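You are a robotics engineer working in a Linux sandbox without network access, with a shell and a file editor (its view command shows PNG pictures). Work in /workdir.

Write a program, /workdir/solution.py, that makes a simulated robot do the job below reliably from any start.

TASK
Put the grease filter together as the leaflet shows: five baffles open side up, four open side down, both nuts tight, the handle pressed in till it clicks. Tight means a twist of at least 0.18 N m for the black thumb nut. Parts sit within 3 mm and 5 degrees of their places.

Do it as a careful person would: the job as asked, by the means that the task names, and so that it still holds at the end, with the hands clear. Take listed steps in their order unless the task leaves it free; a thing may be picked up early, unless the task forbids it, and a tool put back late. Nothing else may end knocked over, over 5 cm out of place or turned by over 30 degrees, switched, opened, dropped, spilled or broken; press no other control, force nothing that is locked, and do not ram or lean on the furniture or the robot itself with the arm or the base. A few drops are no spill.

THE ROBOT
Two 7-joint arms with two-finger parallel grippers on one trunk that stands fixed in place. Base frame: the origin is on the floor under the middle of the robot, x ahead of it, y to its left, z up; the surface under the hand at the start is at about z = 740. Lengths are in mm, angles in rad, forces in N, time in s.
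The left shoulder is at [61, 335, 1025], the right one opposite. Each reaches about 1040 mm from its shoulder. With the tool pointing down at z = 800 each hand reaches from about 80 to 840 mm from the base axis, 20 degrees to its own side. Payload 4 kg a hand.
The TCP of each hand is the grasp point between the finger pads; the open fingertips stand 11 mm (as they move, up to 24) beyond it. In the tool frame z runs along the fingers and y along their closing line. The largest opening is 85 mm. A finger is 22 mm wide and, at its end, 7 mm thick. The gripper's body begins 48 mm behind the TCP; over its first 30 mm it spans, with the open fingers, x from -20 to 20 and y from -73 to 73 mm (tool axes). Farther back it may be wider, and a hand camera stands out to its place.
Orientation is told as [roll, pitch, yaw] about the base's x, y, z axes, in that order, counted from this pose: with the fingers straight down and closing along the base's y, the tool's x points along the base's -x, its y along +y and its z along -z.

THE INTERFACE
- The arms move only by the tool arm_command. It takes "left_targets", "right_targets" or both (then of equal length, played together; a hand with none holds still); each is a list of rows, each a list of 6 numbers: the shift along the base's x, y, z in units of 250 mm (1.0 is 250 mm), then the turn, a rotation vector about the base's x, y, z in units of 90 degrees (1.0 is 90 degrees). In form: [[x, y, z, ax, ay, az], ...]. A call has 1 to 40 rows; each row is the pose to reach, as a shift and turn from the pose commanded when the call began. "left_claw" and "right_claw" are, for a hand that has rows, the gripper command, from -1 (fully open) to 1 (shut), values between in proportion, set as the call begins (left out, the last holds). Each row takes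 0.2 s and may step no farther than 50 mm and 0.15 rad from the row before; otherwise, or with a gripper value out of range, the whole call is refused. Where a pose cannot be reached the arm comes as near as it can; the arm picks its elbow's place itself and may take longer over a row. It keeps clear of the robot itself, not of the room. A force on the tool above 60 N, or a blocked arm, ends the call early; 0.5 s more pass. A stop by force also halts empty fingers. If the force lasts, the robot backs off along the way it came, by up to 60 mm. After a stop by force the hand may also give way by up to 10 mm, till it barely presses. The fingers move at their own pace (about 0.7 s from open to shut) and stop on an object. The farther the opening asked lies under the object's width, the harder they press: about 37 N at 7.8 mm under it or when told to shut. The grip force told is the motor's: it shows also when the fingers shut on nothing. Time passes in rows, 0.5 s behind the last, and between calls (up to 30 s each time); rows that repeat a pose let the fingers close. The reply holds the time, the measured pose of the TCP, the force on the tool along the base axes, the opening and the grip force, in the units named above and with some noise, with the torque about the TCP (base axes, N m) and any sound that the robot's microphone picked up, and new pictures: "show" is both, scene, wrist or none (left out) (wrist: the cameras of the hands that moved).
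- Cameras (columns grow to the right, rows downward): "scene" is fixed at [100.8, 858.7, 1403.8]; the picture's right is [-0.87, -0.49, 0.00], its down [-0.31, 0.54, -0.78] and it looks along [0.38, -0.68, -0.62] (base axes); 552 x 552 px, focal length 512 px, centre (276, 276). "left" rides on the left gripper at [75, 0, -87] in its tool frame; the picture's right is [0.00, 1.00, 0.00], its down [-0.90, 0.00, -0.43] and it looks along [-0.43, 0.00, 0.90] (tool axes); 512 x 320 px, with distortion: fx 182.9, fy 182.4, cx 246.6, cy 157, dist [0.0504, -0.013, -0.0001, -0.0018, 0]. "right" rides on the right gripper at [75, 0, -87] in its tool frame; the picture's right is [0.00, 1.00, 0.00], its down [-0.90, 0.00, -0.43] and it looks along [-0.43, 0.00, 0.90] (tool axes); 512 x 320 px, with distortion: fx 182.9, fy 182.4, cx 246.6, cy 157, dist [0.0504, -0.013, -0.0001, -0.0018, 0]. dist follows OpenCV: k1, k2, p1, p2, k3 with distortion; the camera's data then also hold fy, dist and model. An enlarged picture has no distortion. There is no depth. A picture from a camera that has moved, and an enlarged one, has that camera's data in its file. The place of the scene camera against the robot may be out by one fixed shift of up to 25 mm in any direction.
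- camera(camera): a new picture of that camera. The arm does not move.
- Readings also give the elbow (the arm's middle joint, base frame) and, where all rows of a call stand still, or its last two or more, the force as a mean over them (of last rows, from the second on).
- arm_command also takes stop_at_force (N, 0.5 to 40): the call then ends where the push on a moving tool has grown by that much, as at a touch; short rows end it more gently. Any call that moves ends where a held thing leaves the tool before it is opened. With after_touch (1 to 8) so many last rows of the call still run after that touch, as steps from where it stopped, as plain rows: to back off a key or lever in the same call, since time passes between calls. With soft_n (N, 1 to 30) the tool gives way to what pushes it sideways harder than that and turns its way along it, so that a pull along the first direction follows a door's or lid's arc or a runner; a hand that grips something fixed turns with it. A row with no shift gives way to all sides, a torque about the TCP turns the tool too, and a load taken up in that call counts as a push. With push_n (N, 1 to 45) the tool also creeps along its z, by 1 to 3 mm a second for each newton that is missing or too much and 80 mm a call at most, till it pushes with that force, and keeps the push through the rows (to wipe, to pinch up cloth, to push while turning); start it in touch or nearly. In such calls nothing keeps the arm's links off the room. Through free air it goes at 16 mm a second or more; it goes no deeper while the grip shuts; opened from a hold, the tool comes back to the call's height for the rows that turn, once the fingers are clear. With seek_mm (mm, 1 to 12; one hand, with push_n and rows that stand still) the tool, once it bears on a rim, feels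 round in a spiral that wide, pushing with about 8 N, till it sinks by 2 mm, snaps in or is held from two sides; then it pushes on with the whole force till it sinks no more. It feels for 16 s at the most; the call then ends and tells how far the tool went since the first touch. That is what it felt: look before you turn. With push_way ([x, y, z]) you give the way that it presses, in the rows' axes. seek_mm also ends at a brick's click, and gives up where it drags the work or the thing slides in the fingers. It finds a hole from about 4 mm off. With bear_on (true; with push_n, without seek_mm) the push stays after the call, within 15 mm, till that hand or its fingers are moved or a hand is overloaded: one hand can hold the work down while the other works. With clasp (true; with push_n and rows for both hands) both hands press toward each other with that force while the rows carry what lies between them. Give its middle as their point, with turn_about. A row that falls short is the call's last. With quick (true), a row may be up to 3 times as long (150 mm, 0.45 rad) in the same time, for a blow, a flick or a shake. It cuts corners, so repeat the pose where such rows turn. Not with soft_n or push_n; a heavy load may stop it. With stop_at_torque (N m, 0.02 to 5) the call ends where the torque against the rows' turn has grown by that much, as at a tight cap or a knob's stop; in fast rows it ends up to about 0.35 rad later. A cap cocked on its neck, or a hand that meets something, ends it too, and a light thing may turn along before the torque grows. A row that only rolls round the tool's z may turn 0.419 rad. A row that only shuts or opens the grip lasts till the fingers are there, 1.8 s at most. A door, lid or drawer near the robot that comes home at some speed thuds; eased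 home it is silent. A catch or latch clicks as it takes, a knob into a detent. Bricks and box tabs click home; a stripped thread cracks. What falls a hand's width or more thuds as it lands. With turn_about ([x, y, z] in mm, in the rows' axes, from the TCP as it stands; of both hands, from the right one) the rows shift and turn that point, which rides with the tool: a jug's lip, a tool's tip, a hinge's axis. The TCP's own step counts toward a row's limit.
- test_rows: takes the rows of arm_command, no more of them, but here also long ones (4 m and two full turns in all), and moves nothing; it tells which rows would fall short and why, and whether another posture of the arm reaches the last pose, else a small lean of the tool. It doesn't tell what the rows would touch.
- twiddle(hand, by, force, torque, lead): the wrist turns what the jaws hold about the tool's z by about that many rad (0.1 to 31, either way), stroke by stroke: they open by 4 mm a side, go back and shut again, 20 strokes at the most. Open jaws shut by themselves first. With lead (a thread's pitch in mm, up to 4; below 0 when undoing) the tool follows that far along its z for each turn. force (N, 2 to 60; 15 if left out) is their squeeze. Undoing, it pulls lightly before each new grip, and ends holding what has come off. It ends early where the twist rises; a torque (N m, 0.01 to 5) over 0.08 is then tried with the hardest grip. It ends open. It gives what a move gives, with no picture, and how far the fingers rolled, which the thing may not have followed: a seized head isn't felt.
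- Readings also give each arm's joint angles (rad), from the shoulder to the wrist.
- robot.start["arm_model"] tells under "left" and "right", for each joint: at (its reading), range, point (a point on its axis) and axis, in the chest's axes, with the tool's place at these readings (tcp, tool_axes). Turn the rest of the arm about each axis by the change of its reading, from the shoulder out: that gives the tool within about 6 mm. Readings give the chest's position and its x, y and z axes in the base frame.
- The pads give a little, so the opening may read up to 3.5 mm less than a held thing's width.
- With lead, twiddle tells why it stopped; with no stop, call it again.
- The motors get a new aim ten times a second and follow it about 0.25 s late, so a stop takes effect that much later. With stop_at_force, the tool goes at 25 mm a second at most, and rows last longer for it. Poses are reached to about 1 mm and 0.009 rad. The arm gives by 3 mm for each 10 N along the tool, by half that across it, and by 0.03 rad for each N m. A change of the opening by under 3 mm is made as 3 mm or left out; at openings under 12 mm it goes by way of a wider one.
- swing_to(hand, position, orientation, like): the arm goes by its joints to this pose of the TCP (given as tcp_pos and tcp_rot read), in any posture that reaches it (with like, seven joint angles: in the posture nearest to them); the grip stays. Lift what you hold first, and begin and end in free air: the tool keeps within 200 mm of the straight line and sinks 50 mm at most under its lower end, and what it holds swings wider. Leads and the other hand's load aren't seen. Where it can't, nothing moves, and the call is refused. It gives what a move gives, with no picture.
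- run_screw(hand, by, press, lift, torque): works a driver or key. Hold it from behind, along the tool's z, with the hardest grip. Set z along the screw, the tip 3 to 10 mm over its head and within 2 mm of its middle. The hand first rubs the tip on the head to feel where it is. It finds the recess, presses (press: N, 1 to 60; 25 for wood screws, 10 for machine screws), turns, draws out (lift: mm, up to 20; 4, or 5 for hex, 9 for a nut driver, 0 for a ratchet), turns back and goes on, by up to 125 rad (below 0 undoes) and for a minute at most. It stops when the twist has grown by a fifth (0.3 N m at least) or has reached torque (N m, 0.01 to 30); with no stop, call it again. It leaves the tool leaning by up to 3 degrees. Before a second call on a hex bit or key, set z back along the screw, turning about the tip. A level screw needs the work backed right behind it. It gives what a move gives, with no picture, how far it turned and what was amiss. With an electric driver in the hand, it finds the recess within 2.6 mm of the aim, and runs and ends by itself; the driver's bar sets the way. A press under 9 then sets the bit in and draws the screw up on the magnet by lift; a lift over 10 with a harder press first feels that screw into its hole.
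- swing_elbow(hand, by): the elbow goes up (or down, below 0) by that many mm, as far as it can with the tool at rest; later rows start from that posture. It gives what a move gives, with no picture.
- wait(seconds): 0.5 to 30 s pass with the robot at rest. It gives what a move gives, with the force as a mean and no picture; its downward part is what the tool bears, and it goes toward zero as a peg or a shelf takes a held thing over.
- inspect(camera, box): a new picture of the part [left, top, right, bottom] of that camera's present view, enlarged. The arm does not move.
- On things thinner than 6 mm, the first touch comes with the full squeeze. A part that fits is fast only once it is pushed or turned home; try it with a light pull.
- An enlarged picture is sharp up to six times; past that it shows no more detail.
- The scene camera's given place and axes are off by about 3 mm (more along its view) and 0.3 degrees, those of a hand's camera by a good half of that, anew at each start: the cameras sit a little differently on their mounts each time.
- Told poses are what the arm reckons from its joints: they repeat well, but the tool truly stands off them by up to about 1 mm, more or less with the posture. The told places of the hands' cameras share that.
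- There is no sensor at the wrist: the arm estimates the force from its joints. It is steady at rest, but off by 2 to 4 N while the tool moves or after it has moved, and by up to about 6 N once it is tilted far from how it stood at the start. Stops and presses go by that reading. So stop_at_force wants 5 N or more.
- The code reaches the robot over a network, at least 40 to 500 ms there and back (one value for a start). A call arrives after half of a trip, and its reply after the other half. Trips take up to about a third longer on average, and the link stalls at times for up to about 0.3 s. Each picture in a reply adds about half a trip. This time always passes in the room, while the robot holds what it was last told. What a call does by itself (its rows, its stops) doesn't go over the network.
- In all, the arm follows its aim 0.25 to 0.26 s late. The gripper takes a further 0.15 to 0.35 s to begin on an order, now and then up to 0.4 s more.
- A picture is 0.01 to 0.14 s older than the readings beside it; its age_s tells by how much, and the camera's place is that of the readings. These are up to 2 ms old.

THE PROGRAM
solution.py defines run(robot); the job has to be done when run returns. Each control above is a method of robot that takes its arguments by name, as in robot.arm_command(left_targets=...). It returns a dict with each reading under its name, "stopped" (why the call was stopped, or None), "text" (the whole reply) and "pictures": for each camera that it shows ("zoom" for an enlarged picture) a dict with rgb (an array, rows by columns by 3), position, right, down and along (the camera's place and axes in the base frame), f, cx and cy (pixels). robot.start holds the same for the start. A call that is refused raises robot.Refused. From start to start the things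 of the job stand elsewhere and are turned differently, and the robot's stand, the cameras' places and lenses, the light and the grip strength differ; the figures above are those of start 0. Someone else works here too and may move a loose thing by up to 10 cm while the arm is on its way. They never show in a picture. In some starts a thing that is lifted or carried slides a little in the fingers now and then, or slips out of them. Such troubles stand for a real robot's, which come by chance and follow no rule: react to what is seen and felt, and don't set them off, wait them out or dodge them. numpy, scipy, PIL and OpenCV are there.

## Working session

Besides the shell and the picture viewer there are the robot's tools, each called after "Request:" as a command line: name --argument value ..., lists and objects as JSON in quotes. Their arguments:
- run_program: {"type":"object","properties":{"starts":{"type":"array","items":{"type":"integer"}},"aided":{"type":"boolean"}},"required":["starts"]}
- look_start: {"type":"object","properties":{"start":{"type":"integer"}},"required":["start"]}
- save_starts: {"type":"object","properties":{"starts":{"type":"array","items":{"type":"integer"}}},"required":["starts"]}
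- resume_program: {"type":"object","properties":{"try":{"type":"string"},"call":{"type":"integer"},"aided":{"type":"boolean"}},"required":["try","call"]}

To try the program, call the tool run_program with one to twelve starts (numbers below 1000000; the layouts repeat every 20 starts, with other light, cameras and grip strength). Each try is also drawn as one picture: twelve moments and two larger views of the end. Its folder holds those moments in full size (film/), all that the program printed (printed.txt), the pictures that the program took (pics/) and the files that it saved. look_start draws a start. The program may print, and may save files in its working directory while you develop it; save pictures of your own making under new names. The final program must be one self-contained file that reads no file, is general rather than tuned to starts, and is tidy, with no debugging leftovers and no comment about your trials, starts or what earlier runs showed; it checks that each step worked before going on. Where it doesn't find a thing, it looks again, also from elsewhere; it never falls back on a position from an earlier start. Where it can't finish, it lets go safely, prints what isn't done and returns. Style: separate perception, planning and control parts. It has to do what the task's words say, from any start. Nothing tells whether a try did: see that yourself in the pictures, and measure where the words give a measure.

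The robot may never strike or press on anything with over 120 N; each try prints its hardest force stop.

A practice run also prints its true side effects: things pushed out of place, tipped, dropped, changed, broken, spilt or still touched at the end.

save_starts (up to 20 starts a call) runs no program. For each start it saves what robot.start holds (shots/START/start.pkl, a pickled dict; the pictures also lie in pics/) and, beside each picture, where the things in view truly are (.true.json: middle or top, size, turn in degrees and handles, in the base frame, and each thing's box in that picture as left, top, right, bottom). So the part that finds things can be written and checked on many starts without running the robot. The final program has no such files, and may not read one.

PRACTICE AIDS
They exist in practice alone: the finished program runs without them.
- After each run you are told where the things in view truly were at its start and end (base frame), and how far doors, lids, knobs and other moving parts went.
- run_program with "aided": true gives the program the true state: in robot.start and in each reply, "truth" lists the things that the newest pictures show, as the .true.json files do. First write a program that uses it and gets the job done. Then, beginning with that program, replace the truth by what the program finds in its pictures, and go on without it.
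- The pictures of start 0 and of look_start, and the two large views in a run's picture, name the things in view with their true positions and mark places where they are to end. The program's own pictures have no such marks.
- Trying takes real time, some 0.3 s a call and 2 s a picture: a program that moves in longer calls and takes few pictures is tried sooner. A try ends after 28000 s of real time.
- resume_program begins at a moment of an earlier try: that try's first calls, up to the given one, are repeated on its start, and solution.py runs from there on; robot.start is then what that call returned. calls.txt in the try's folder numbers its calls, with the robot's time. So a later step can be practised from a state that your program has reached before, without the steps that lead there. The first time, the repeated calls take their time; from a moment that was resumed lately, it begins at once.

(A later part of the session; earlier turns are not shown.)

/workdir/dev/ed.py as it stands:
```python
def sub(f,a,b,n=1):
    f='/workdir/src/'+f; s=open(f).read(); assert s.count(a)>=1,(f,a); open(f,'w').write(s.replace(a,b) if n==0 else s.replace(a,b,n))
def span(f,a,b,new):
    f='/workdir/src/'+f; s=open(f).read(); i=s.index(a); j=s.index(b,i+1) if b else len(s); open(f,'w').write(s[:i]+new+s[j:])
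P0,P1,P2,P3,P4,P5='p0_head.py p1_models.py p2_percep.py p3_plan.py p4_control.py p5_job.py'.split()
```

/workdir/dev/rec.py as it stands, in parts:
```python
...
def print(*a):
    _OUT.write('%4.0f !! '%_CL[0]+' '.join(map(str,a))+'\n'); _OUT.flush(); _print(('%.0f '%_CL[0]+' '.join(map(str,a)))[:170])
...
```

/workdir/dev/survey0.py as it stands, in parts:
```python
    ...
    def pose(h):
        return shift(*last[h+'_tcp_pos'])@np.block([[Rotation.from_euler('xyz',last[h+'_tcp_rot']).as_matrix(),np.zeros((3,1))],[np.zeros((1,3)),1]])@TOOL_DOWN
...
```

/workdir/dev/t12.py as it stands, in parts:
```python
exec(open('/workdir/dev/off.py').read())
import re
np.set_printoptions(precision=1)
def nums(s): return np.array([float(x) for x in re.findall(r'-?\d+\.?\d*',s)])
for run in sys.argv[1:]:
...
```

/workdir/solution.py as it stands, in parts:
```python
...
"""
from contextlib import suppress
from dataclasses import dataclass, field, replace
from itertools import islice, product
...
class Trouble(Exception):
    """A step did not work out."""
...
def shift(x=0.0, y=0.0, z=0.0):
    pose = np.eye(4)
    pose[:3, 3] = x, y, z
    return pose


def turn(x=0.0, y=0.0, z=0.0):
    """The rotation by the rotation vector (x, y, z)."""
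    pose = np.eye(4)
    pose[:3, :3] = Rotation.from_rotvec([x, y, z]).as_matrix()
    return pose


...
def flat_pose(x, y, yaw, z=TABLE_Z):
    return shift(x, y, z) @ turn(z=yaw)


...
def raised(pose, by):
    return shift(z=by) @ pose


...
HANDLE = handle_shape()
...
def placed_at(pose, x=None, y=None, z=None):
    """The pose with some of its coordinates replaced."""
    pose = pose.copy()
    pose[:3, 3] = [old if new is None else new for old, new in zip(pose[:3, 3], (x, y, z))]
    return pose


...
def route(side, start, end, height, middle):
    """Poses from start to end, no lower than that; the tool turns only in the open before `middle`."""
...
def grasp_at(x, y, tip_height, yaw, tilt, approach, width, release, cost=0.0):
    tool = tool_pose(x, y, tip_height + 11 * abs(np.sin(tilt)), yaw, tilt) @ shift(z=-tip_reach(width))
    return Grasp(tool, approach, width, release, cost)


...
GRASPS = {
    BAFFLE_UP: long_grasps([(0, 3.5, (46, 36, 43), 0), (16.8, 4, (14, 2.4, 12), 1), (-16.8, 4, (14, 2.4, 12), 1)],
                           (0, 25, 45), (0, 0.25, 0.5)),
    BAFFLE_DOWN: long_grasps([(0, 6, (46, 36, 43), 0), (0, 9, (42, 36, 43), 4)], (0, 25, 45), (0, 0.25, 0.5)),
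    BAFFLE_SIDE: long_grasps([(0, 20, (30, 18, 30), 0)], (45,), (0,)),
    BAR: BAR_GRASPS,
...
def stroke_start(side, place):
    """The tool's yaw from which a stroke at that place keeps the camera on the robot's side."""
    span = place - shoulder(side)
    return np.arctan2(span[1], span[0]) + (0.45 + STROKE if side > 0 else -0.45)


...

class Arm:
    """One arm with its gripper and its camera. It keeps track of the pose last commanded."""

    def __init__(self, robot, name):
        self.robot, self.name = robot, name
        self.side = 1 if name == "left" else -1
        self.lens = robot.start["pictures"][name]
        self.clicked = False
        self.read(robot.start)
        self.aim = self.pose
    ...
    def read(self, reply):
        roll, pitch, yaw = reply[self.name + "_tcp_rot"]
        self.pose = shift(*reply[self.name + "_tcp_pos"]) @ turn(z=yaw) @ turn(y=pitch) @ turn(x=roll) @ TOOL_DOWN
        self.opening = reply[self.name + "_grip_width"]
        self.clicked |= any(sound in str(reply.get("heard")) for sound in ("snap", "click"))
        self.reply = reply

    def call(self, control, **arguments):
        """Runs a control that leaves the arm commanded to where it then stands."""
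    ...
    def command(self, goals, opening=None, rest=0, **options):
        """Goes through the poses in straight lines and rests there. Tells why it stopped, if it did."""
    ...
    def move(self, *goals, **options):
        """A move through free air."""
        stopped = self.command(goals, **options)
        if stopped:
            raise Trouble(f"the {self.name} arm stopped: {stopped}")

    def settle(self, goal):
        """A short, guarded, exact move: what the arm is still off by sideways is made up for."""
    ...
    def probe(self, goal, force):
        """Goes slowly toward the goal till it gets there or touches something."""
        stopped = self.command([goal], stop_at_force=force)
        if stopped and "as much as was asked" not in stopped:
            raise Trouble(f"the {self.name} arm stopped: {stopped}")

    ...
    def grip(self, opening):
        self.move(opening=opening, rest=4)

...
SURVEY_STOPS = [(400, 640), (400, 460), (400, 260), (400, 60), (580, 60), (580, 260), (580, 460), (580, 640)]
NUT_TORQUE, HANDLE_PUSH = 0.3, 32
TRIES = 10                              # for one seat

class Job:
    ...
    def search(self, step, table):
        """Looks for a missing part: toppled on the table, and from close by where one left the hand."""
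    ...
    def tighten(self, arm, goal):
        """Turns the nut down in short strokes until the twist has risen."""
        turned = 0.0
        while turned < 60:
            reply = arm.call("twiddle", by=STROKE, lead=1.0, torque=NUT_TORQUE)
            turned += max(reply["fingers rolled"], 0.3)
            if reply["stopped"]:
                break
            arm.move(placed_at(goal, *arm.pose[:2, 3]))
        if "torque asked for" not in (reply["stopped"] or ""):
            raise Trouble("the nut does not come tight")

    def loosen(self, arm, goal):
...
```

View /workdir/v/end034.png

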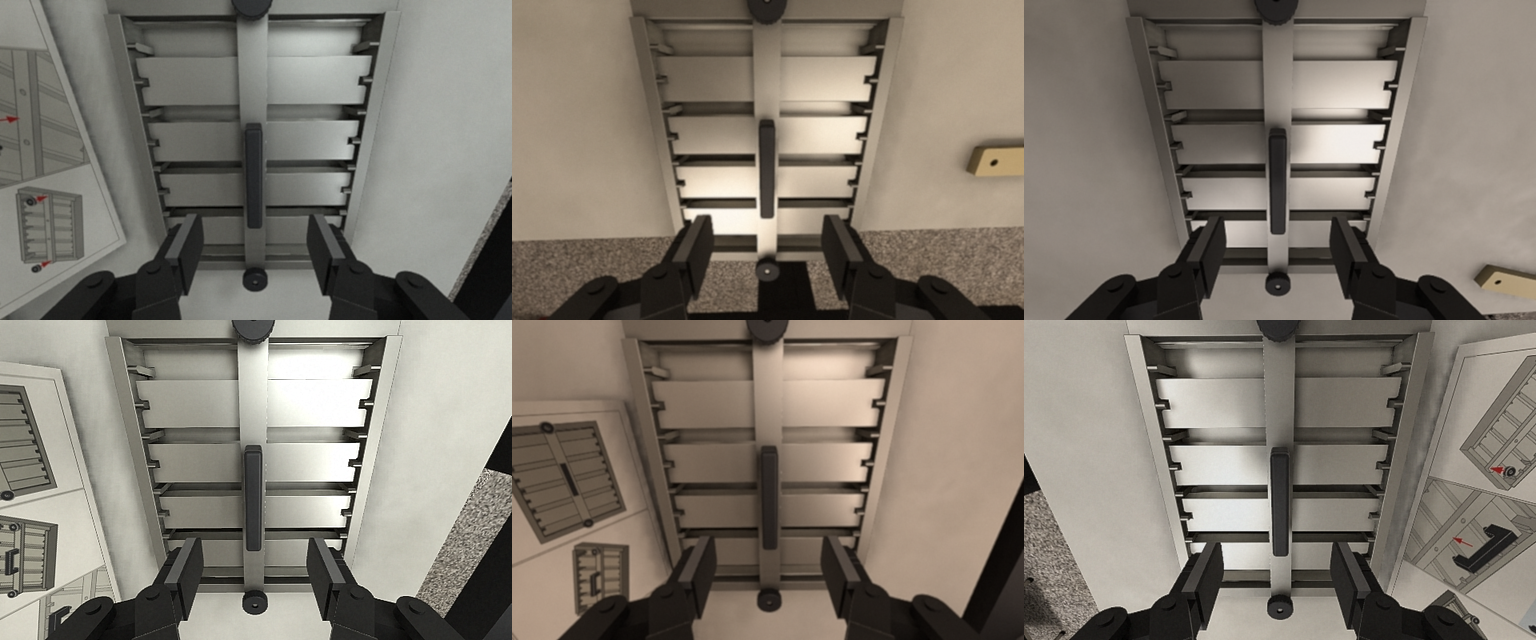

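Request:
run_program --starts '[72,73,74,75,76,77,78,79,1080,2081,3082,4083]' --aided false

```text
start 72: the program ran to its end; ended at 1213 s after 532 calls; force stops 0; side effects: none; picture: runs/035_start72/film.png
truly, at the start (base frame, mm): filter frame middle [502.0, -25.0, 768.0], turned -92.0 degrees; steel baffle middle [543.0, 165.0, 749.0], turned -90.0 degrees; steel baffle middle [534.0, 234.0, 749.0], turned -93.0 degrees; steel baffle middle [515.0, 292.0, 749.0], turned -90.0 degrees; steel baffle middle [511.0, 358.0, 749.0], turned -91.0 degrees; steel baffle middle [481.0, 468.0, 749.0], turned 49.0 degrees; steel baffle middle [503.0, -217.0, 749.0], turned -98.0 degrees; steel baffle middle [485.0, -288.0, 749.0], turned -92.0 degrees; steel baffle middle [502.0, -355.0, 749.0], turned -96.0 degrees; steel baffle middle [421.0, -450.0, 749.0], turned -94.0 degrees; clamp bar middle [314.0, 248.0, 746.0], turned -109.0 degrees; black thumb nut middle [337.0, -51.0, 747.0], turned 27.0 degrees; black thumb nut middle [309.0, 16.0, 747.0], turned 133.0 degrees; black filter handle middle [308.0, -137.0, 747.0], turned 142.0 degrees; handle block middle [350.0, -350.0, 747.0], turned -90.0 degrees
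truly, at the end (base frame, mm): filter frame middle [499.0, -26.0, 768.0], turned -92.0 degrees; steel baffle middle [497.0, -127.0, 752.0], turned -92.0 degrees; steel baffle middle [502.0, 74.0, 752.0], turned -92.0 degrees; steel baffle middle [498.0, -77.0, 752.0], turned -92.0 degrees; steel baffle middle [500.0, -27.0, 752.0], turned -92.0 degrees; steel baffle middle [501.0, 24.0, 752.0], turned 88.0 degrees; steel baffle middle [501.0, 49.0, 761.0], turned -92.0 degrees; steel baffle middle [496.0, -101.0, 761.0], turned -92.0 degrees; steel baffle middle [500.0, 0.0, 761.0], turned -92.0 degrees; steel baffle middle [499.0, -50.0, 761.0], turned -92.0 degrees; clamp bar middle [499.0, -25.0, 777.0], turned -92.0 degrees; black thumb nut middle [496.0, -153.0, 790.0], turned 1.0 degrees; black thumb nut middle [503.0, 101.0, 790.0], turned 103.0 degrees; black filter handle middle [499.0, -25.0, 794.0], turned 88.0 degrees; rinse aid box middle [594.0, 635.0, 825.0], turned -90.0 degrees; long black divider middle [422.0, -700.0, 768.0], turned -90.0 degrees
The filter is assembled.

start 73: the program ran to its end; ended at 1311 s after 657 calls; force stops 0; side effects: none; picture: runs/035_start73/film.png
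truly, at the start (base frame, mm): 
truly, at the end (base frame, mm): filter frame middle [544.0, 125.0, 768.0], turned 165.0 degrees; steel baffle middle [641.0, 97.0, 752.0], turned -15.0 degrees; steel baffle middle [447.0, 151.0, 752.0], turned -15.0 degrees; steel baffle middle [593.0, 111.0, 752.0], turned -15.0 degrees; steel baffle middle [495.0, 137.0, 752.0], turned -15.0 degrees; steel baffle middle [543.0, 124.0, 752.0], turned 164.0 degrees; steel baffle middle [471.0, 144.0, 761.0], turned -15.0 degrees; steel baffle middle [616.0, 103.0, 761.0], turned -15.0 degrees; steel baffle middle [568.0, 118.0, 761.0], turned -15.0 degrees; steel baffle middle [520.0, 132.0, 761.0], turned -16.0 degrees; clamp bar middle [544.0, 125.0, 777.0], turned 165.0 degrees; black thumb nut middle [421.0, 159.0, 790.0], turned 140.0 degrees; black thumb nut middle [666.0, 91.0, 790.0], turned 105.0 degrees; black filter handle middle [544.0, 125.0, 794.0], turned -15.0 degrees; long black divider middle [472.0, -550.0, 768.0], turned -90.0 degrees; green marker middle [385.0, -620.0, 756.0], turned -90.0 degrees
Setback with the inner baffles, open side up: the baffle, open side up does not go into its seat
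Setback with the thumb nuts: the grip is not as wide as the nut
The filter is assembled.

start 74: the program ran to its end; ended at 1178 s after 552 calls; force stops 0; side effects: none; picture: runs/035_start74/film.png
truly, at the start (base frame, mm): 
truly, at the end (base frame, mm): filter frame middle [606.0, 196.0, 768.0], turned -3.0 degrees; steel baffle middle [706.0, 189.0, 752.0], turned -4.0 degrees; steel baffle middle [505.0, 203.0, 752.0], turned -3.0 degrees; steel baffle middle [657.0, 192.0, 752.0], turned -3.0 degrees; steel baffle middle [607.0, 196.0, 752.0], turned 177.0 degrees; steel baffle middle [556.0, 198.0, 752.0], turned -3.0 degrees; steel baffle middle [581.0, 197.0, 761.0], turned -3.0 degrees; steel baffle middle [681.0, 190.0, 761.0], turned 177.0 degrees; steel baffle middle [632.0, 193.0, 761.0], turned -3.0 degrees; steel baffle middle [530.0, 200.0, 761.0], turned 177.0 degrees; clamp bar middle [605.0, 196.0, 777.0], turned 176.0 degrees; black thumb nut middle [479.0, 203.0, 790.0], turned 59.0 degrees; black thumb nut middle [732.0, 188.0, 790.0], turned 111.0 degrees; black filter handle middle [605.0, 196.0, 794.0], turned 177.0 degrees; long black divider middle [522.0, -600.0, 768.0], turned -90.0 degrees; green marker middle [435.0, -670.0, 756.0], turned -90.0 degrees
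The filter is assembled.

start 75: the program ran to its end; ended at 1477 s after 591 calls; force stops 0; side effects: none; picture: runs/035_start75/film.png
truly, at the start (base frame, mm): filter frame middle [425.0, 112.0, 768.0], turned -91.0 degrees; steel baffle middle [444.0, 292.0, 749.0], turned 91.0 degrees; steel baffle middle [505.0, 363.0, 749.0], turned -87.0 degrees; steel baffle middle [516.0, 476.0, 749.0], turned -89.0 degrees; steel baffle middle [392.0, 614.0, 749.0], turned 178.0 degrees; steel baffle middle [644.0, 633.0, 749.0], turned -78.0 degrees; steel baffle middle [465.0, -65.0, 749.0], turned -90.0 degrees; steel baffle middle [436.0, -135.0, 749.0], turned -99.0 degrees; steel baffle middle [501.0, -208.0, 749.0], turned -90.0 degrees; steel baffle middle [442.0, -276.0, 749.0], turned -86.0 degrees; clamp bar middle [253.0, 513.0, 746.0], turned 88.0 degrees; black thumb nut middle [260.0, -106.0, 747.0], turned 100.0 degrees; black thumb nut middle [432.0, -377.0, 747.0], turned 169.0 degrees; black filter handle middle [299.0, -336.0, 747.0], turned -74.0 degrees; leaflet middle [732.0, 211.0, 873.0], turned -95.0 degrees; handle block middle [300.0, -200.0, 747.0], turned -90.0 degrees
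truly, at the end (base frame, mm): filter frame middle [422.0, 112.0, 768.0], turned -92.0 degrees; steel baffle middle [419.0, 10.0, 752.0], turned 88.0 degrees; steel baffle middle [424.0, 211.0, 752.0], turned -92.0 degrees; steel baffle middle [421.0, 60.0, 752.0], turned -92.0 degrees; steel baffle middle [424.0, 160.0, 752.0], turned 88.0 degrees; steel baffle middle [421.0, 111.0, 752.0], turned -91.0 degrees; steel baffle middle [422.0, 86.0, 761.0], turned -92.0 degrees; steel baffle middle [425.0, 187.0, 761.0], turned -92.0 degrees; steel baffle middle [421.0, 35.0, 761.0], turned -92.0 degrees; steel baffle middle [423.0, 137.0, 761.0], turned -92.0 degrees; clamp bar middle [422.0, 111.0, 777.0], turned 88.0 degrees; black thumb nut middle [426.0, 238.0, 790.0], turned 79.0 degrees; black thumb nut middle [419.0, -15.0, 790.0], turned -177.0 degrees; black filter handle middle [422.0, 111.0, 794.0], turned 88.0 degrees; short white divider middle [424.0, -550.0, 768.0], turned 90.0 degrees; long black divider middle [372.0, -550.0, 768.0], turned -90.0 degrees
Setback with the thumb nuts: the grip is not as wide as the nut
The filter is assembled.

start 76: the program ran to its end; ended at 1358 s after 648 calls; force stops 0; side effects: none; picture: runs/035_start76/film.png
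truly, at the start (base frame, mm): 
truly, at the end (base frame, mm): filter frame middle [603.0, -61.0, 768.0], turned -93.0 degrees; steel baffle middle [599.0, -161.0, 752.0], turned -93.0 degrees; steel baffle middle [609.0, 40.0, 752.0], turned -93.0 degrees; steel baffle middle [603.0, -62.0, 752.0], turned -93.0 degrees; steel baffle middle [601.0, -111.0, 752.0], turned -93.0 degrees; steel baffle middle [607.0, -11.0, 752.0], turned 87.0 degrees; steel baffle middle [608.0, 15.0, 761.0], turned -93.0 degrees; steel baffle middle [600.0, -136.0, 761.0], turned -93.0 degrees; steel baffle middle [605.0, -36.0, 761.0], turned -93.0 degrees; steel baffle middle [603.0, -85.0, 761.0], turned 87.0 degrees; clamp bar middle [603.0, -61.0, 777.0], turned -93.0 degrees; black thumb nut middle [597.0, -188.0, 790.0], turned 156.0 degrees; black thumb nut middle [610.0, 66.0, 790.0], turned -52.0 degrees; black filter handle middle [603.0, -61.0, 794.0], turned 87.0 degrees; handle block middle [450.0, -400.0, 747.0], turned -90.0 degrees; long black divider middle [522.0, -750.0, 768.0], turned -90.0 degrees
Setback with the inner baffles, open side up: the left arm stopped: stopped in row 3 (left hand): the held thing left the tool; the commanded pose is now the measured one
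Setback with the baffles, open side down: the right arm stopped: stopped in row 12 (right hand): the held thing left the tool; the commanded pose is now the measured one
The filter is assembled.

start 77: the program ran to its end; ended at 1343 s after 572 calls; force stops 0; side effects: none; picture: runs/035_start77/film.png
truly, at the start (base frame, mm): 
truly, at the end (base frame, mm): filter frame middle [568.0, 82.0, 768.0], turned -88.0 degrees; steel baffle middle [564.0, 181.0, 752.0], turned -88.0 degrees; steel baffle middle [569.0, 31.0, 752.0], turned -88.0 degrees; steel baffle middle [571.0, -19.0, 752.0], turned 92.0 degrees; steel baffle middle [567.0, 132.0, 752.0], turned 92.0 degrees; steel baffle middle [568.0, 81.0, 752.0], turned 92.0 degrees; steel baffle middle [565.0, 157.0, 761.0], turned -88.0 degrees; steel baffle middle [569.0, 56.0, 761.0], turned -88.0 degrees; steel baffle middle [569.0, 7.0, 761.0], turned -88.0 degrees; steel baffle middle [566.0, 107.0, 761.0], turned -88.0 degrees; clamp bar middle [568.0, 81.0, 777.0], turned -88.0 degrees; black thumb nut middle [564.0, 209.0, 790.0], turned 145.0 degrees; black thumb nut middle [572.0, -45.0, 790.0], turned 73.0 degrees; black filter handle middle [568.0, 81.0, 794.0], turned 92.0 degrees; long black divider middle [472.0, -600.0, 768.0], turned -90.0 degrees; short white divider middle [524.0, -600.0, 768.0], turned 90.0 degrees
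Setback with the baffles, open side down: the baffle, open side down does not sit in the fingers as it should
The filter is assembled.

start 78: the program ran to its end; ended at 1280 s after 623 calls; force stops 0; side effects: none; picture: runs/035_start78/film.png
truly, at the start (base frame, mm): 
truly, at the end (base frame, mm): filter frame middle [447.0, 58.0, 768.0], turned 2.0 degrees; steel baffle middle [348.0, 55.0, 752.0], turned -178.0 degrees; steel baffle middle [548.0, 60.0, 752.0], turned -178.0 degrees; steel baffle middle [397.0, 56.0, 752.0], turned -178.0 degrees; steel baffle middle [448.0, 58.0, 752.0], turned 2.0 degrees; steel baffle middle [498.0, 59.0, 752.0], turned 2.0 degrees; steel baffle middle [373.0, 55.0, 761.0], turned 2.0 degrees; steel baffle middle [523.0, 59.0, 761.0], turned -178.0 degrees; steel baffle middle [422.0, 56.0, 761.0], turned -178.0 degrees; steel baffle middle [472.0, 59.0, 761.0], turned -179.0 degrees; clamp bar middle [448.0, 58.0, 777.0], turned 1.0 degrees; black thumb nut middle [320.0, 54.0, 790.0], turned -54.0 degrees; black thumb nut middle [574.0, 61.0, 790.0], turned -114.0 degrees; black filter handle middle [448.0, 58.0, 794.0], turned -179.0 degrees; long black divider middle [422.0, -600.0, 768.0], turned -90.0 degrees; short white divider middle [474.0, -600.0, 768.0], turned 90.0 degrees
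Setback with the inner baffles, open side up: the fingers met something on their way to the baffle, open side up
Setback with the handle: the left arm stopped: stopped in row 16 (left hand): the held thing left the tool; the commanded pose is now the measured one
The filter is assembled.

start 79: the program ran to its end; ended at 1182 s after 570 calls; force stops 0; side effects: none; picture: runs/035_start79/film.png
truly, at the start (base frame, mm): filter frame middle [547.0, 87.0, 768.0], turned -95.0 degrees; steel baffle middle [562.0, 266.0, 749.0], turned -91.0 degrees; steel baffle middle [502.0, 331.0, 749.0], turned -93.0 degrees; steel baffle middle [541.0, 391.0, 749.0], turned -88.0 degrees; steel baffle middle [602.0, 452.0, 749.0], turned -92.0 degrees; steel baffle middle [510.0, 574.0, 749.0], turned -67.0 degrees; steel baffle middle [540.0, -123.0, 749.0], turned -85.0 degrees; steel baffle middle [529.0, -189.0, 749.0], turned -90.0 degrees; steel baffle middle [619.0, -253.0, 749.0], turned -93.0 degrees; steel baffle middle [560.0, -347.0, 749.0], turned -72.0 degrees; clamp bar middle [334.0, 323.0, 746.0], turned -107.0 degrees; black thumb nut middle [431.0, 488.0, 747.0], turned 106.0 degrees; black thumb nut middle [373.0, 128.0, 747.0], turned 27.0 degrees; black filter handle middle [303.0, 32.0, 747.0], turned 100.0 degrees; handle block middle [350.0, -250.0, 747.0], turned -90.0 degrees; leaflet middle [799.0, 132.0, 873.0], turned -90.0 degrees
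truly, at the end (base frame, mm): filter frame middle [545.0, 86.0, 768.0], turned -95.0 degrees; steel baffle middle [537.0, -14.0, 752.0], turned -95.0 degrees; steel baffle middle [552.0, 186.0, 752.0], turned -95.0 degrees; steel baffle middle [542.0, 36.0, 752.0], turned -94.0 degrees; steel baffle middle [545.0, 85.0, 752.0], turned -95.0 degrees; steel baffle middle [549.0, 136.0, 752.0], turned -95.0 degrees; steel baffle middle [550.0, 162.0, 761.0], turned -95.0 degrees; steel baffle middle [538.0, 12.0, 761.0], turned -95.0 degrees; steel baffle middle [546.0, 111.0, 761.0], turned -95.0 degrees; steel baffle middle [543.0, 62.0, 761.0], turned -95.0 degrees; clamp bar middle [545.0, 86.0, 777.0], turned -95.0 degrees; black thumb nut middle [555.0, 213.0, 790.0], turned 81.0 degrees; black thumb nut middle [535.0, -40.0, 790.0], turned -6.0 degrees; black filter handle middle [545.0, 86.0, 794.0], turned 85.0 degrees; long black divider middle [422.0, -600.0, 768.0], turned -90.0 degrees; short white divider middle [474.0, -600.0, 768.0], turned 90.0 degrees
Setback with the inner baffles, open side up: the grip is not as wide as the baffle, open side up
The filter is assembled.

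start 1080: the program ran to its end; ended at 1279 s after 605 calls; force stops 0; side effects: none; picture: runs/035_start1080/film.png
truly, at the start (base frame, mm): 
truly, at the end (base frame, mm): filter frame middle [488.0, -51.0, 768.0], turned 177.0 degrees; steel baffle middle [589.0, -57.0, 752.0], turned 177.0 degrees; steel baffle middle [387.0, -46.0, 752.0], turned -3.0 degrees; steel baffle middle [439.0, -49.0, 752.0], turned -3.0 degrees; steel baffle middle [539.0, -54.0, 752.0], turned -3.0 degrees; steel baffle middle [488.0, -51.0, 752.0], turned 177.0 degrees; steel baffle middle [513.0, -52.0, 761.0], turned -3.0 degrees; steel baffle middle [412.0, -48.0, 761.0], turned -3.0 degrees; steel baffle middle [564.0, -55.0, 761.0], turned -3.0 degrees; steel baffle middle [462.0, -50.0, 761.0], turned -3.0 degrees; clamp bar middle [488.0, -51.0, 777.0], turned -3.0 degrees; black thumb nut middle [361.0, -45.0, 790.0], turned -55.0 degrees; black thumb nut middle [615.0, -58.0, 790.0], turned -2.0 degrees; black filter handle middle [488.0, -51.0, 794.0], turned 177.0 degrees; rinse aid box middle [595.0, 635.0, 825.0], turned -90.0 degrees; long black divider middle [422.0, -700.0, 768.0], turned -90.0 degrees
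Setback with the outer baffles, open side up: the grip is not as wide as the baffle, open side up
The filter is assembled.

start 2081: the program ran to its end; ended at 1272 s after 588 calls; force stops 0; side effects: none; picture: runs/035_start2081/film.png
truly, at the start (base frame, mm): 
truly, at the end (base frame, mm): filter frame middle [547.0, -21.0, 768.0], turned -89.0 degrees; steel baffle middle [545.0, 80.0, 752.0], turned -89.0 degrees; steel baffle middle [549.0, -121.0, 752.0], turned -89.0 degrees; steel baffle middle [547.0, -70.0, 752.0], turned -89.0 degrees; steel baffle middle [547.0, -21.0, 752.0], turned -89.0 degrees; steel baffle middle [547.0, 30.0, 752.0], turned 91.0 degrees; steel baffle middle [546.0, 55.0, 761.0], turned -89.0 degrees; steel baffle middle [547.0, -96.0, 761.0], turned -89.0 degrees; steel baffle middle [546.0, 4.0, 761.0], turned -89.0 degrees; steel baffle middle [548.0, -45.0, 761.0], turned -89.0 degrees; clamp bar middle [547.0, -21.0, 777.0], turned 91.0 degrees; black thumb nut middle [545.0, 106.0, 790.0], turned -144.0 degrees; black thumb nut middle [549.0, -147.0, 790.0], turned 82.0 degrees; black filter handle middle [547.0, -21.0, 794.0], turned 91.0 degrees; rinse aid box middle [594.0, 635.0, 825.0], turned -90.0 degrees; long black divider middle [422.0, -700.0, 768.0], turned -90.0 degrees
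Setback with the baffles, open side down: the right arm stopped: stopped in row 3 (right hand): the held thing left the tool; the commanded pose is now the measured one
The filter is assembled.

start 3082: the program ran to its end; ended at 1284 s after 521 calls; force stops 0; side effects: none; picture: runs/035_start3082/film.png
truly, at the start (base frame, mm): 
truly, at the end (base frame, mm): filter frame middle [576.0, 57.0, 768.0], turned -178.0 degrees; steel baffle middle [476.0, 53.0, 752.0], turned 2.0 degrees; steel baffle middle [676.0, 59.0, 752.0], turned 2.0 degrees; steel baffle middle [626.0, 59.0, 752.0], turned -178.0 degrees; steel baffle middle [525.0, 54.0, 752.0], turned -178.0 degrees; steel baffle middle [576.0, 56.0, 752.0], turned 2.0 degrees; steel baffle middle [651.0, 59.0, 761.0], turned -178.0 degrees; steel baffle middle [500.0, 54.0, 761.0], turned -178.0 degrees; steel baffle middle [601.0, 57.0, 761.0], turned -178.0 degrees; steel baffle middle [551.0, 56.0, 761.0], turned -178.0 degrees; clamp bar middle [577.0, 57.0, 777.0], turned 2.0 degrees; black thumb nut middle [702.0, 61.0, 790.0], turned -128.0 degrees; black thumb nut middle [449.0, 53.0, 790.0], turned -66.0 degrees; black filter handle middle [577.0, 57.0, 794.0], turned 2.0 degrees; long black divider middle [472.0, -600.0, 768.0], turned -90.0 degrees; short white divider middle [524.0, -600.0, 768.0], turned 90.0 degrees
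The filter is assembled.

start 4083: the program ran to its end; ended at 1091 s after 539 calls; force stops 0; side effects: none; picture: runs/035_start4083/film.png
truly, at the start (base frame, mm): filter frame middle [518.0, 69.0, 768.0], turned 170.0 degrees; steel baffle middle [483.0, 252.0, 749.0], turned -100.0 degrees; steel baffle middle [613.0, 327.0, 749.0], turned -87.0 degrees; steel baffle middle [517.0, 393.0, 749.0], turned -89.0 degrees; steel baffle middle [562.0, 451.0, 749.0], turned -91.0 degrees; steel baffle middle [540.0, 603.0, 749.0], turned -77.0 degrees; steel baffle middle [529.0, -105.0, 749.0], turned -90.0 degrees; steel baffle middle [500.0, -193.0, 749.0], turned -90.0 degrees; steel baffle middle [565.0, -250.0, 749.0], turned -87.0 degrees; steel baffle middle [571.0, -356.0, 749.0], turned -82.0 degrees; clamp bar middle [336.0, 493.0, 746.0], turned 107.0 degrees; black thumb nut middle [314.0, -2.0, 747.0], turned 135.0 degrees; black thumb nut middle [296.0, -140.0, 747.0], turned 53.0 degrees; black filter handle middle [367.0, -135.0, 765.0], turned -97.0 degrees; handle block middle [367.0, -135.0, 747.0], turned -97.0 degrees; leaflet middle [811.0, 51.0, 873.0], turned -93.0 degrees
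truly, at the end (base frame, mm): filter frame middle [520.0, 69.0, 768.0], turned 170.0 degrees; steel baffle middle [421.0, 87.0, 752.0], turned -10.0 degrees; steel baffle middle [619.0, 52.0, 752.0], turned -10.0 degrees; steel baffle middle [569.0, 61.0, 752.0], turned -10.0 degrees; steel baffle middle [520.0, 68.0, 752.0], turned -10.0 degrees; steel baffle middle [471.0, 77.0, 752.0], turned -10.0 degrees; steel baffle middle [446.0, 82.0, 761.0], turned -10.0 degrees; steel baffle middle [594.0, 55.0, 761.0], turned -10.0 degrees; steel baffle middle [494.0, 73.0, 761.0], turned -10.0 degrees; steel baffle middle [545.0, 66.0, 761.0], turned -10.0 degrees; clamp bar middle [519.0, 70.0, 777.0], turned 170.0 degrees; black thumb nut middle [645.0, 47.0, 790.0], turned 97.0 degrees; black thumb nut middle [395.0, 92.0, 790.0], turned 29.0 degrees; black filter handle middle [519.0, 70.0, 794.0], turned -10.0 degrees; long black divider middle [422.0, -600.0, 768.0], turned -90.0 degrees; short white divider middle [474.0, -600.0, 768.0], turned 90.0 degrees
The filter is assembled.
```

```bash
cd /workdir && cmp solution.py dev/solution_034.py && tail -2 runs/035_start78/calls.txt && cat > dev/x_hold.py <<'E'

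def run(robot):
    name = "left"
    robot.start.setdefault("pictures", {})
    if name not in robot.start["pictures"]:
        robot.start["pictures"].update(robot.camera(camera=name)["pictures"])
    arm = Arm(robot, name)
    def nuts():
        r = robot.camera(camera=name)
        return [(t.get("middle"), t.get("turn", t.get("turned"))) if "middle" in t else t for t in r.get("truth", []) if "nut" in str(t) or "filter handle" in str(t)]
    def go(goal, **k):
        arm.move(*route(1, arm.aim, goal, 900, (448, 58)), rest=1, **k)
    for x, y in ((574.3, 61), (320.3, 54)):
        yaw = stroke_start(1, np.array([x, y, 800.0])) - 0.6
        tool = shift(x, y, 782.4) @ grasp_at(0, 0, 3, yaw, 0, 40, 27.5, 38).tool
        go(raised(tool, 80), opening=44)
        print("before", nuts())
        arm.settle(raised(tool, 30)); arm.probe(tool, 8)
        r = arm.call("twiddle", by=0.8, torque=0.2)
        print("0.2 N m:", r["stopped"], r["fingers rolled"])
        arm.move(placed_at(arm.aim, z=arm.aim[2, 3] + 80))
        print("after", nuts())
    tool = flat_pose(448, 58, np.radians(1.3), 782.4) @ GRASPS[HANDLE][0].tool
    go(raised(tool, 80), opening=34)
    arm.settle(raised(tool, 30)); arm.probe(tool, 8); arm.grip(0)
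    z = arm.pose[2, 3]
    arm.probe(raised(arm.aim, 12), 7)
    print("pull: rose", round(arm.pose[2, 3] - z, 1), arm.reply["stopped"], arm.reply["left_wrist_force"])
    arm.probe(tool, 8); arm.grip(34); arm.move(raised(tool, 80))
    print("after", nuts())
E
cat dev/solution_034.py dev/x_hold.py > solution.py && python3 -m py_compile solution.py
```

```text
622 1275.2 s inspect
623 1280.2 s arm_command
```

Request:
resume_program --try "035_start78" --call 623 --aided true

```text
start 78: the program ran to its end; ended at 1341 s after 30 calls; force stops 0; side effects: none; picture: runs/036_start78/film.png
truly, at the start (base frame, mm): 
truly, at the end (base frame, mm): filter frame middle [448.0, 58.0, 768.0], turned 1.0 degrees; steel baffle middle [349.0, 57.0, 752.0], turned -179.0 degrees; steel baffle middle [549.0, 60.0, 752.0], turned -179.0 degrees; steel baffle middle [398.0, 57.0, 752.0], turned -179.0 degrees; steel baffle middle [449.0, 58.0, 752.0], turned 1.0 degrees; steel baffle middle [499.0, 59.0, 752.0], turned 1.0 degrees; steel baffle middle [373.0, 56.0, 761.0], turned 1.0 degrees; steel baffle middle [523.0, 59.0, 761.0], turned -179.0 degrees; steel baffle middle [423.0, 57.0, 761.0], turned -179.0 degrees; steel baffle middle [473.0, 59.0, 761.0], turned -179.0 degrees; clamp bar middle [449.0, 58.0, 777.0], turned 1.0 degrees; black thumb nut middle [321.0, 56.0, 790.0], turned -59.0 degrees; black thumb nut middle [575.0, 61.0, 790.0], turned -109.0 degrees; black filter handle middle [449.0, 58.0, 794.0], turned -179.0 degrees; long black divider middle [422.0, -600.0, 768.0], turned -90.0 degrees; short white divider middle [474.0, -600.0, 768.0], turned 90.0 degrees
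, 54.0, 790.0], 'size': [28.0, 28.0, 15.0], 'yaw': -54.0, 'tilt': 0, 'foot_top_z': [783.0, 798.0]}, {'name': 'black thumb nut', 'centre': [574.0, 61.0, 790.0], 'size': [28.0, 28.0, 15.0], 'yaw': -114.0, 'tilt': 0, 'foot_top_z': [783.0, 798.0]}, {'name': 'black filter handle', 'centre': [448.0, 58.0, 794.0], 'size': [88.0, 14.0, 40.0], 'yaw': -179.0, 'tilt': 0, 'foot_top_z': [774.0, 814.0]}]
0.2 N m: the twist at the wrist rose to the torque asked for 0.017
after [{'name': 'black thumb nut', 'centre': [320.0, 54.0, 790.0], 'size': [28.0, 28.0, 15.0], 'yaw': -54.0, 'tilt': 0, 'foot_top_z': [783.0, 798.0]}, {'name': 'black thumb nut', 'centre': [574.0, 61.0, 790.0], 'size': [28.0, 28.0, 15.0], 'yaw': -109.0, 'tilt': 0, 'foot_top_z': [783.0, 798.0]}, {'name': 'black filter handle', 'centre': [448.0, 58.0, 794.0], 'size': [88.0, 14.0, 40.0], 'yaw': -178.0, 'tilt': 0, 'foot_top_z': [774.0, 814.0]}]
before [{'name': 'black thumb nut', 'centre': [320.0, 54.0, 790.0], 'size': [28.0, 28.0, 15.0], 'yaw': -54.0, 'tilt': 0, 'foot_top_z': [783.0, 798.0]}, {'name': 'black thumb nut', 'centre': [574.0, 61.0, 790.0], 'size': [28.0, 28.0, 15.0], 'yaw': -109.0, 'tilt': 0, 'foot_top_z': [783.0, 798.0]}, {'name': 'black filter handle', 'centre': [448.0, 58.0, 794.0], 'size': [88.0, 14.0, 40.0], 'yaw': -178.0, 'tilt': 0, 'foot_top_z': [774.0, 814.0]}]
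0.2 N m: the twist at the wrist rose to the torque asked for 0.0
after [{'name': 'black thumb nut', 'centre': [320.0, 54.0, 790.0], 'size': [28.0, 28.0, 15.0], 'yaw': -59.0, 'tilt': 0, 'foot_top_z': [783.0, 798.0]}, {'name': 'black thumb nut', 'centre': [574.0, 61.0, 790.0], 'size': [28.0, 28.0, 15.0], 'yaw': -109.0, 'tilt': 0, 'foot_top_z': [783.0, 798.0]}, {'name': 'black filter handle', 'centre': [448.0, 58.0, 794.0], 'size': [88.0, 14.0, 40.0], 'yaw': -179.0, 'tilt': 0, 'foot_top_z': [774.0, 814.0]}]
pull: rose 0.0 stopped in row 1 (left hand): the force on the tool changed by as much as was asked; the commanded pose now lies on the row's line, as far along as the tool got [-3.5, 1.9, 0.2]
after [{'name': 'black thumb nut', 'centre': [321.0, 56.0, 790.0], 'size': [28.0, 28.0, 15.0], 'yaw': -59.0, 'tilt': 0, 'foot_top_z': [783.0, 798.0]}, {'name': 'black thumb nut', 'centre': [575.0, 61.0, 790.0], 'size': [28.0, 28.0, 15.0], 'yaw': -109.0, 'tilt': 0, 'foot_top_z': [783.0, 798.0]}, {'name': 'black filter handle', 'centre': [449.0, 58.0, 794.0], 'size': [88.0, 14.0, 40.0], 'yaw': -179.0, 'tilt': 0, 'foot_top_z': [774.0, 814.0]}]
```

```bash
cd /workdir && cat > dev/x_hold2.py <<'E'

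def run(robot):
    name = "left"
    robot.start.setdefault("pictures", {})
    if name not in robot.start["pictures"]:
        robot.start["pictures"].update(robot.camera(camera=name)["pictures"])
    arm = Arm(robot, name)
    def yaw_of(x):
        for cam in ("left", "scene"):
            r = robot.camera(camera=cam)
            hit = [t["yaw"] for t in r.get("truth", []) if "nut" in t["name"] and abs(t["centre"][0] - x) < 20]
            if hit: return hit[0]
    for x, y in ((574.3, 61), (320.3, 54)):
        yaw = stroke_start(1, np.array([x, y, 800.0])) - 1.0
        tool = shift(x, y, 782.4) @ grasp_at(0, 0, 3, yaw, 0, 40, 27.5, 38).tool
        arm.move(*route(1, arm.aim, raised(tool, 80), 900, (448, 58)), rest=1, opening=44)
        print("nut", x, "left by the program at", yaw_of(x))
        arm.settle(raised(tool, 30)); arm.probe(tool, 8)
        r = robot.wait(seconds=0.6); t0 = r["left_ft_torque"][2]
        arm.grip(0)
        r = robot.wait(seconds=0.6)
        print(" gripped: yaw", yaw_of(x), "Tz %.2f" % (r["left_ft_torque"][2] - t0), "grip", r["left_grasp_force"])
        out = []
        for a in [-0.1, -0.25, -0.5, -0.75, -1.0] + [-0.9, -0.8, -0.7, -0.6, -0.5, -0.4, -0.3, -0.25, -0.2, -0.15, -0.1, -0.05, 0, 0.05, 0.1]:
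            arm.command([tool @ turn(z=a)], rest=2)
            out.append("%.0f:%s:%.2f" % (np.degrees(a), yaw_of(x), arm.reply["left_ft_torque"][2] - t0))
        print(" tool turn:nut yaw:Tz ", " ".join(out))
        arm.grip(44); arm.move(placed_at(arm.aim, z=arm.aim[2, 3] + 80))
E
cat dev/solution_034.py dev/x_hold2.py > solution.py && python3 -m py_compile solution.py
```

```text
(no output)
```

Request:
resume_program --try "035_start78" --call 623 --aided true

```text
start 78: the program ran to its end; ended at 1366 s after 104 calls; force stops 0; side effects: none; picture: runs/037_start78/film.png
truly, at the start (base frame, mm): 
truly, at the end (base frame, mm): filter frame middle [447.0, 58.0, 768.0], turned 2.0 degrees; steel baffle middle [348.0, 56.0, 752.0], turned -178.0 degrees; steel baffle middle [548.0, 60.0, 752.0], turned -178.0 degrees; steel baffle middle [397.0, 56.0, 752.0], turned -178.0 degrees; steel baffle middle [447.0, 58.0, 752.0], turned 2.0 degrees; steel baffle middle [498.0, 59.0, 752.0], turned 2.0 degrees; steel baffle middle [372.0, 55.0, 761.0], turned 2.0 degrees; steel baffle middle [522.0, 59.0, 761.0], turned -178.0 degrees; steel baffle middle [422.0, 56.0, 761.0], turned -178.0 degrees; steel baffle middle [472.0, 59.0, 761.0], turned -178.0 degrees; clamp bar middle [447.0, 58.0, 777.0], turned 2.0 degrees; black thumb nut middle [320.0, 54.0, 790.0], turned -54.0 degrees; black thumb nut middle [574.0, 61.0, 790.0], turned -122.0 degrees; black filter handle middle [447.0, 58.0, 794.0], turned -178.0 degrees; long black divider middle [422.0, -600.0, 768.0], turned -90.0 degrees; short white divider middle [474.0, -600.0, 768.0], turned 90.0 degrees
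nut 574.3 left by the program at -114.0
 gripped: yaw -114.0 Tz 0.11 grip 33.0
 tool turn:nut yaw:Tz  -6:-114.0:-0.17 -14:-108.0:-0.21 -29:-93.0:-0.16 -43:-79.0:-0.27 -57:-65.0:-0.11 -52:-70.0:-0.10 -46:-76.0:0.02 -40:-82.0:-0.22 -34:-87.0:-0.24 -29:-93.0:0.08 -23:-98.0:0.00 -17:-104.0:0.05 -14:-106.0:-0.14 -11:-109.0:-0.04 -9:-112.0:-0.04 -6:-114.0:0.07 -3:-116.0:-0.04 0:-118.0:0.08 3:-120.0:0.07 6:-122.0:0.16
nut 320.3 left by the program at -54.0
 gripped: yaw -54.0 Tz -0.11 grip 32.8
 tool turn:nut yaw:Tz  -6:-48.0:-0.21 -14:-40.0:-0.12 -29:-25.0:-0.07 -43:-11.0:-0.04 -57:4.0:-0.07 -52:-2.0:-0.17 -46:-7.0:-0.10 -40:-13.0:-0.10 -34:-18.0:0.00 -29:-24.0:-0.16 -23:-30.0:0.00 -17:-35.0:-0.23 -14:-38.0:0.15 -11:-40.0:0.16 -9:-43.0:0.02 -6:-45.0:0.09 -3:-48.0:0.16 0:-50.0:0.10 3:-52.0:0.14 6:-54.0:-0.02
```

```bash
cd /workdir && cat > dev/x_hold3.py <<'E'

def run(robot):
    name = "left"
    robot.start.setdefault("pictures", {})
    if name not in robot.start["pictures"]:
        robot.start["pictures"].update(robot.camera(camera=name)["pictures"])
    arm = Arm(robot, name)
    def yaw_of(x):
        for cam in ("left", "scene"):
            r = robot.camera(camera=cam)
            hit = [t["yaw"] for t in r.get("truth", []) if "nut" in t["name"] and abs(t["centre"][0] - x) < 20]
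            if hit: return hit[0]
    def tz(n): return np.mean([robot.wait(seconds=0.5)["left_ft_torque"][2] for _ in range(n)])
    def at(x, y):
        yaw = stroke_start(1, np.array([x, y, 800.0])) - 0.6
        tool = shift(x, y, 782.4) @ grasp_at(0, 0, 3, yaw, 0, 40, 27.5, 38).tool
        arm.move(*route(1, arm.aim, raised(tool, 80), 900, (448, 58)), rest=1, opening=44)
        print("nut", x, "left by the program at", yaw_of(x))
        arm.settle(raised(tool, 30)); arm.probe(tool, 8)
        return tool
    x = 574.3; tool = at(x, 61)
    arm.move(tool @ turn(z=1.4)); arm.grip(0); arm.move(tool @ turn(z=-0.3)); arm.grip(40)
    print("undone to", yaw_of(x))
    for q in (0.04, 0.08, 0.12, 0.18, 0.24, 0.3, 0.4, 0.5):
        arm.move(tool)
        r = arm.call("twiddle", by=1.8, torque=q)
        print(q, "yaw", yaw_of(x), "rolled", r["fingers rolled"], (r["stopped"] or "")[-40:])
    arm.grip(44); arm.move(placed_at(arm.aim, z=arm.aim[2, 3] + 80))
    x = 320.3; tool = at(x, 54)
    t0 = tz(30)
    arm.move(tool @ turn(z=1.0)); arm.grip(0); arm.move(tool @ turn(z=-0.2))
    out = []
    for block in range(10):
        vals = []
        for k in range(20):
            arm.command([tool @ turn(z=-0.2 + (block * 20 + k + 1) * 0.009)], rest=0)
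            vals.append(arm.reply["left_ft_torque"][2] - t0)
        out.append("%s:%.2f" % (yaw_of(x), np.mean(vals)))
    print("nut yaw:mean Tz", " ".join(out))
    arm.grip(44); arm.move(placed_at(arm.aim, z=arm.aim[2, 3] + 80))
E
cat dev/solution_034.py dev/x_hold3.py > solution.py && python3 -m py_compile solution.py
```

```text
(no output)
```

Request:
resume_program --try "035_start78" --call 623 --aided true

```text
start 78: the program ran to its end; ended at 1629 s after 285 calls; force stops 0; side effects: none; picture: runs/038_start78/film.png
truly, at the start (base frame, mm): 
truly, at the end (base frame, mm): filter frame middle [447.0, 57.0, 768.0], turned 2.0 degrees; steel baffle middle [349.0, 55.0, 752.0], turned -178.0 degrees; steel baffle middle [549.0, 60.0, 752.0], turned -178.0 degrees; steel baffle middle [398.0, 56.0, 752.0], turned -178.0 degrees; steel baffle middle [448.0, 57.0, 752.0], turned 2.0 degrees; steel baffle middle [499.0, 59.0, 752.0], turned 2.0 degrees; steel baffle middle [373.0, 54.0, 761.0], turned 2.0 degrees; steel baffle middle [523.0, 58.0, 761.0], turned -178.0 degrees; steel baffle middle [423.0, 56.0, 761.0], turned -178.0 degrees; steel baffle middle [473.0, 58.0, 761.0], turned -179.0 degrees; clamp bar middle [448.0, 57.0, 777.0], turned 2.0 degrees; black thumb nut middle [321.0, 54.0, 790.0], turned -63.0 degrees; black thumb nut middle [574.0, 61.0, 790.0], turned -125.0 degrees; black filter handle middle [448.0, 57.0, 794.0], turned -178.0 degrees; long black divider middle [422.0, -600.0, 768.0], turned -90.0 degrees; short white divider middle [474.0, -600.0, 768.0], turned 90.0 degrees
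nut 574.3 left by the program at -114.0
undone to -21.0
0.04 yaw -75.0 rolled 0.908 t the wrist rose to the torque asked for
0.08 yaw -84.0 rolled 0.035 t the wrist rose to the torque asked for
0.12 yaw -95.0 rolled 0.035 t the wrist rose to the torque asked for
0.18 yaw -108.0 rolled 0.035 t the wrist rose to the torque asked for
0.24 yaw -109.0 rolled 0.035 t the wrist rose to the torque asked for
0.3 yaw -110.0 rolled 0.017 t the wrist rose to the torque asked for
0.4 yaw -120.0 rolled 0.297 t the wrist rose to the torque asked for
0.5 yaw -125.0 rolled 1.745 , or the strokes slip, at about 0.43 N m
nut 320.3 left by the program at -54.0
nut yaw:mean Tz 3.0:-0.14 -7.0:-0.15 -17.0:-0.05 -27.0:-0.05 -37.0:-0.06 -46.0:0.05 -55.0:0.13 -61.0:0.13 -63.0:0.22 -63.0:-0.02
```

```bash
cd /workdir && cp dev/solution_034.py solution.py && grep -l "come tight" runs/*/printed.txt runs/*/log.txt 2>/dev/null; grep -h "tightened" runs/*/log.txt | sed -E 's/.*F=\[[^]]*\] //; s/ [0-9.]+ \[.*//' | sort | uniq -c; grep -rhoi ".\{90\}strokes slip.\{40\}" runs/*/*.txt 2>/dev/null | sort | uniq -c | head; grep -h "^Setback\|Setback" runs/03[045]*/printed.txt | sed -E 's/^[0-9]+ //; s/row [0-9]+//; s/(left|right)//g' | cut -c1-120 | sort | uniq -c | sort -rn
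```

```text
     86 he twist at the wrist rose to the torque asked for
      6 Setback with the baffles, open side down: the  arm stopped: stopped in  ( hand): the held thing  the tool; the commanded
      3 Setback with the inner baffles, open side up: the grip is not as wide as the baffle, open side up
      3 Setback with the inner baffles, open side up: the fingers met something on their way to the baffle, open side up
      3 Setback with the inner baffles, open side up: the  arm stopped: stopped in  ( hand): the held thing  the tool; the comma
      3 Setback with the baffles, open side down: no way is found to fit the baffles, open side down
      2 Setback with the thumb nuts: the grip is not as wide as the nut
      2 Setback with the outer baffles, open side up: the grip is not as wide as the baffle, open side up
      2 Setback with the outer baffles, open side up: the  arm stopped: stopped in  ( hand): the held thing  the tool; the comma
      2 Setback with the outer baffles, open side up: no baffle, open side up is where one was seen
      2 Setback with the clamp bar: the  arm stopped: stopped in  ( hand): the held thing  the tool; the commanded pose is now t
      1 Setback with the inner baffles, open side up: the baffle, open side up does not go into its seat
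      1 Setback with the inner baffles, open side up: no part for the inner baffles, open side up is to be seen
      1 Setback with the handle: the  arm stopped: stopped in  ( hand): the held thing  the tool; the commanded pose is now the 
      1 Setback with the baffles, open side down: the grip is not as wide as the baffle, open side down
      1 Setback with the baffles, open side down: the fingers met something on their way to the baffle, open side down
      1 Setback with the baffles, open side down: the baffle, open side down does not sit in the fingers as it should
      1 Setback with the baffles, open side down: no baffle, open side down is where one was seen
```

```bash
cd /workdir && python3 - <<'E'
exec(open('/workdir/dev/ed.py').read())
sub(P0,"from contextlib import suppress\n","import re\nfrom contextlib import suppress\n")
sub(P5,"NUT_TORQUE, HANDLE_PUSH = 0.3, 32\n","NUT_TORQUE, TIGHT_ENOUGH = 0.3, 0.22    # N m: the twist aimed at, and the least at which the fingers may slip\nHANDLE_PUSH = 32\n")
sub(P5,"""        if "torque asked for" not in (reply["stopped"] or ""):
            raise Trouble("the nut does not come tight")
""","""        if twist_reached(reply, NUT_TORQUE) < TIGHT_ENOUGH:
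            raise Trouble("the nut does not come tight")
""")
sub(P4,"class Arm:\n",'''def twist_reached(reply, asked):
    """The twist (N m) at which a twiddle stopped: the one asked for, or the one at which its strokes slipped."""
    reason = reply["stopped"] or ""
    slipped = re.search(r"slip, at about ([\\d.]+) N m", reason)
    return asked if "torque asked for" in reason else float(slipped[1]) if slipped else 0.0


class Arm:
''')
E
python3 dev/clean.py && cp solution.py dev/solution_039.py && cat > dev/x_slip.py <<'E'

def run(robot):
    global NUT_TORQUE
    NUT_TORQUE = 0.6
    robot.start.setdefault("pictures", {})
    for name in ("left", "right"):
        robot.start["pictures"].update(robot.camera(camera=name)["pictures"])
    job = Job(robot); arm = job.arms[1]
    x, y = 574.3, 61
    tool = shift(x, y, 782.4) @ grasp_at(0, 0, 3, stroke_start(1, np.array([x, y, 800.0])), 0, 40, 27.5, 38).tool
    arm.move(*route(1, arm.aim, raised(tool, 80), 900, (448, 58)), rest=1, opening=44)
    arm.settle(raised(tool, 30)); arm.probe(tool, 8)
    job.tighten(arm, tool)
    print("accepted:", arm.reply["stopped"], "->", twist_reached(arm.reply, NUT_TORQUE), "heard", arm.reply.get("heard"))
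    arm.grip(44); arm.move(placed_at(arm.aim, z=arm.aim[2, 3] + 80))
E
cat dev/solution_039.py dev/x_slip.py > solution.py && python3 -m py_compile solution.py
```

```text
unused in __init__ {'layers'}
never used run
1876 lines
```

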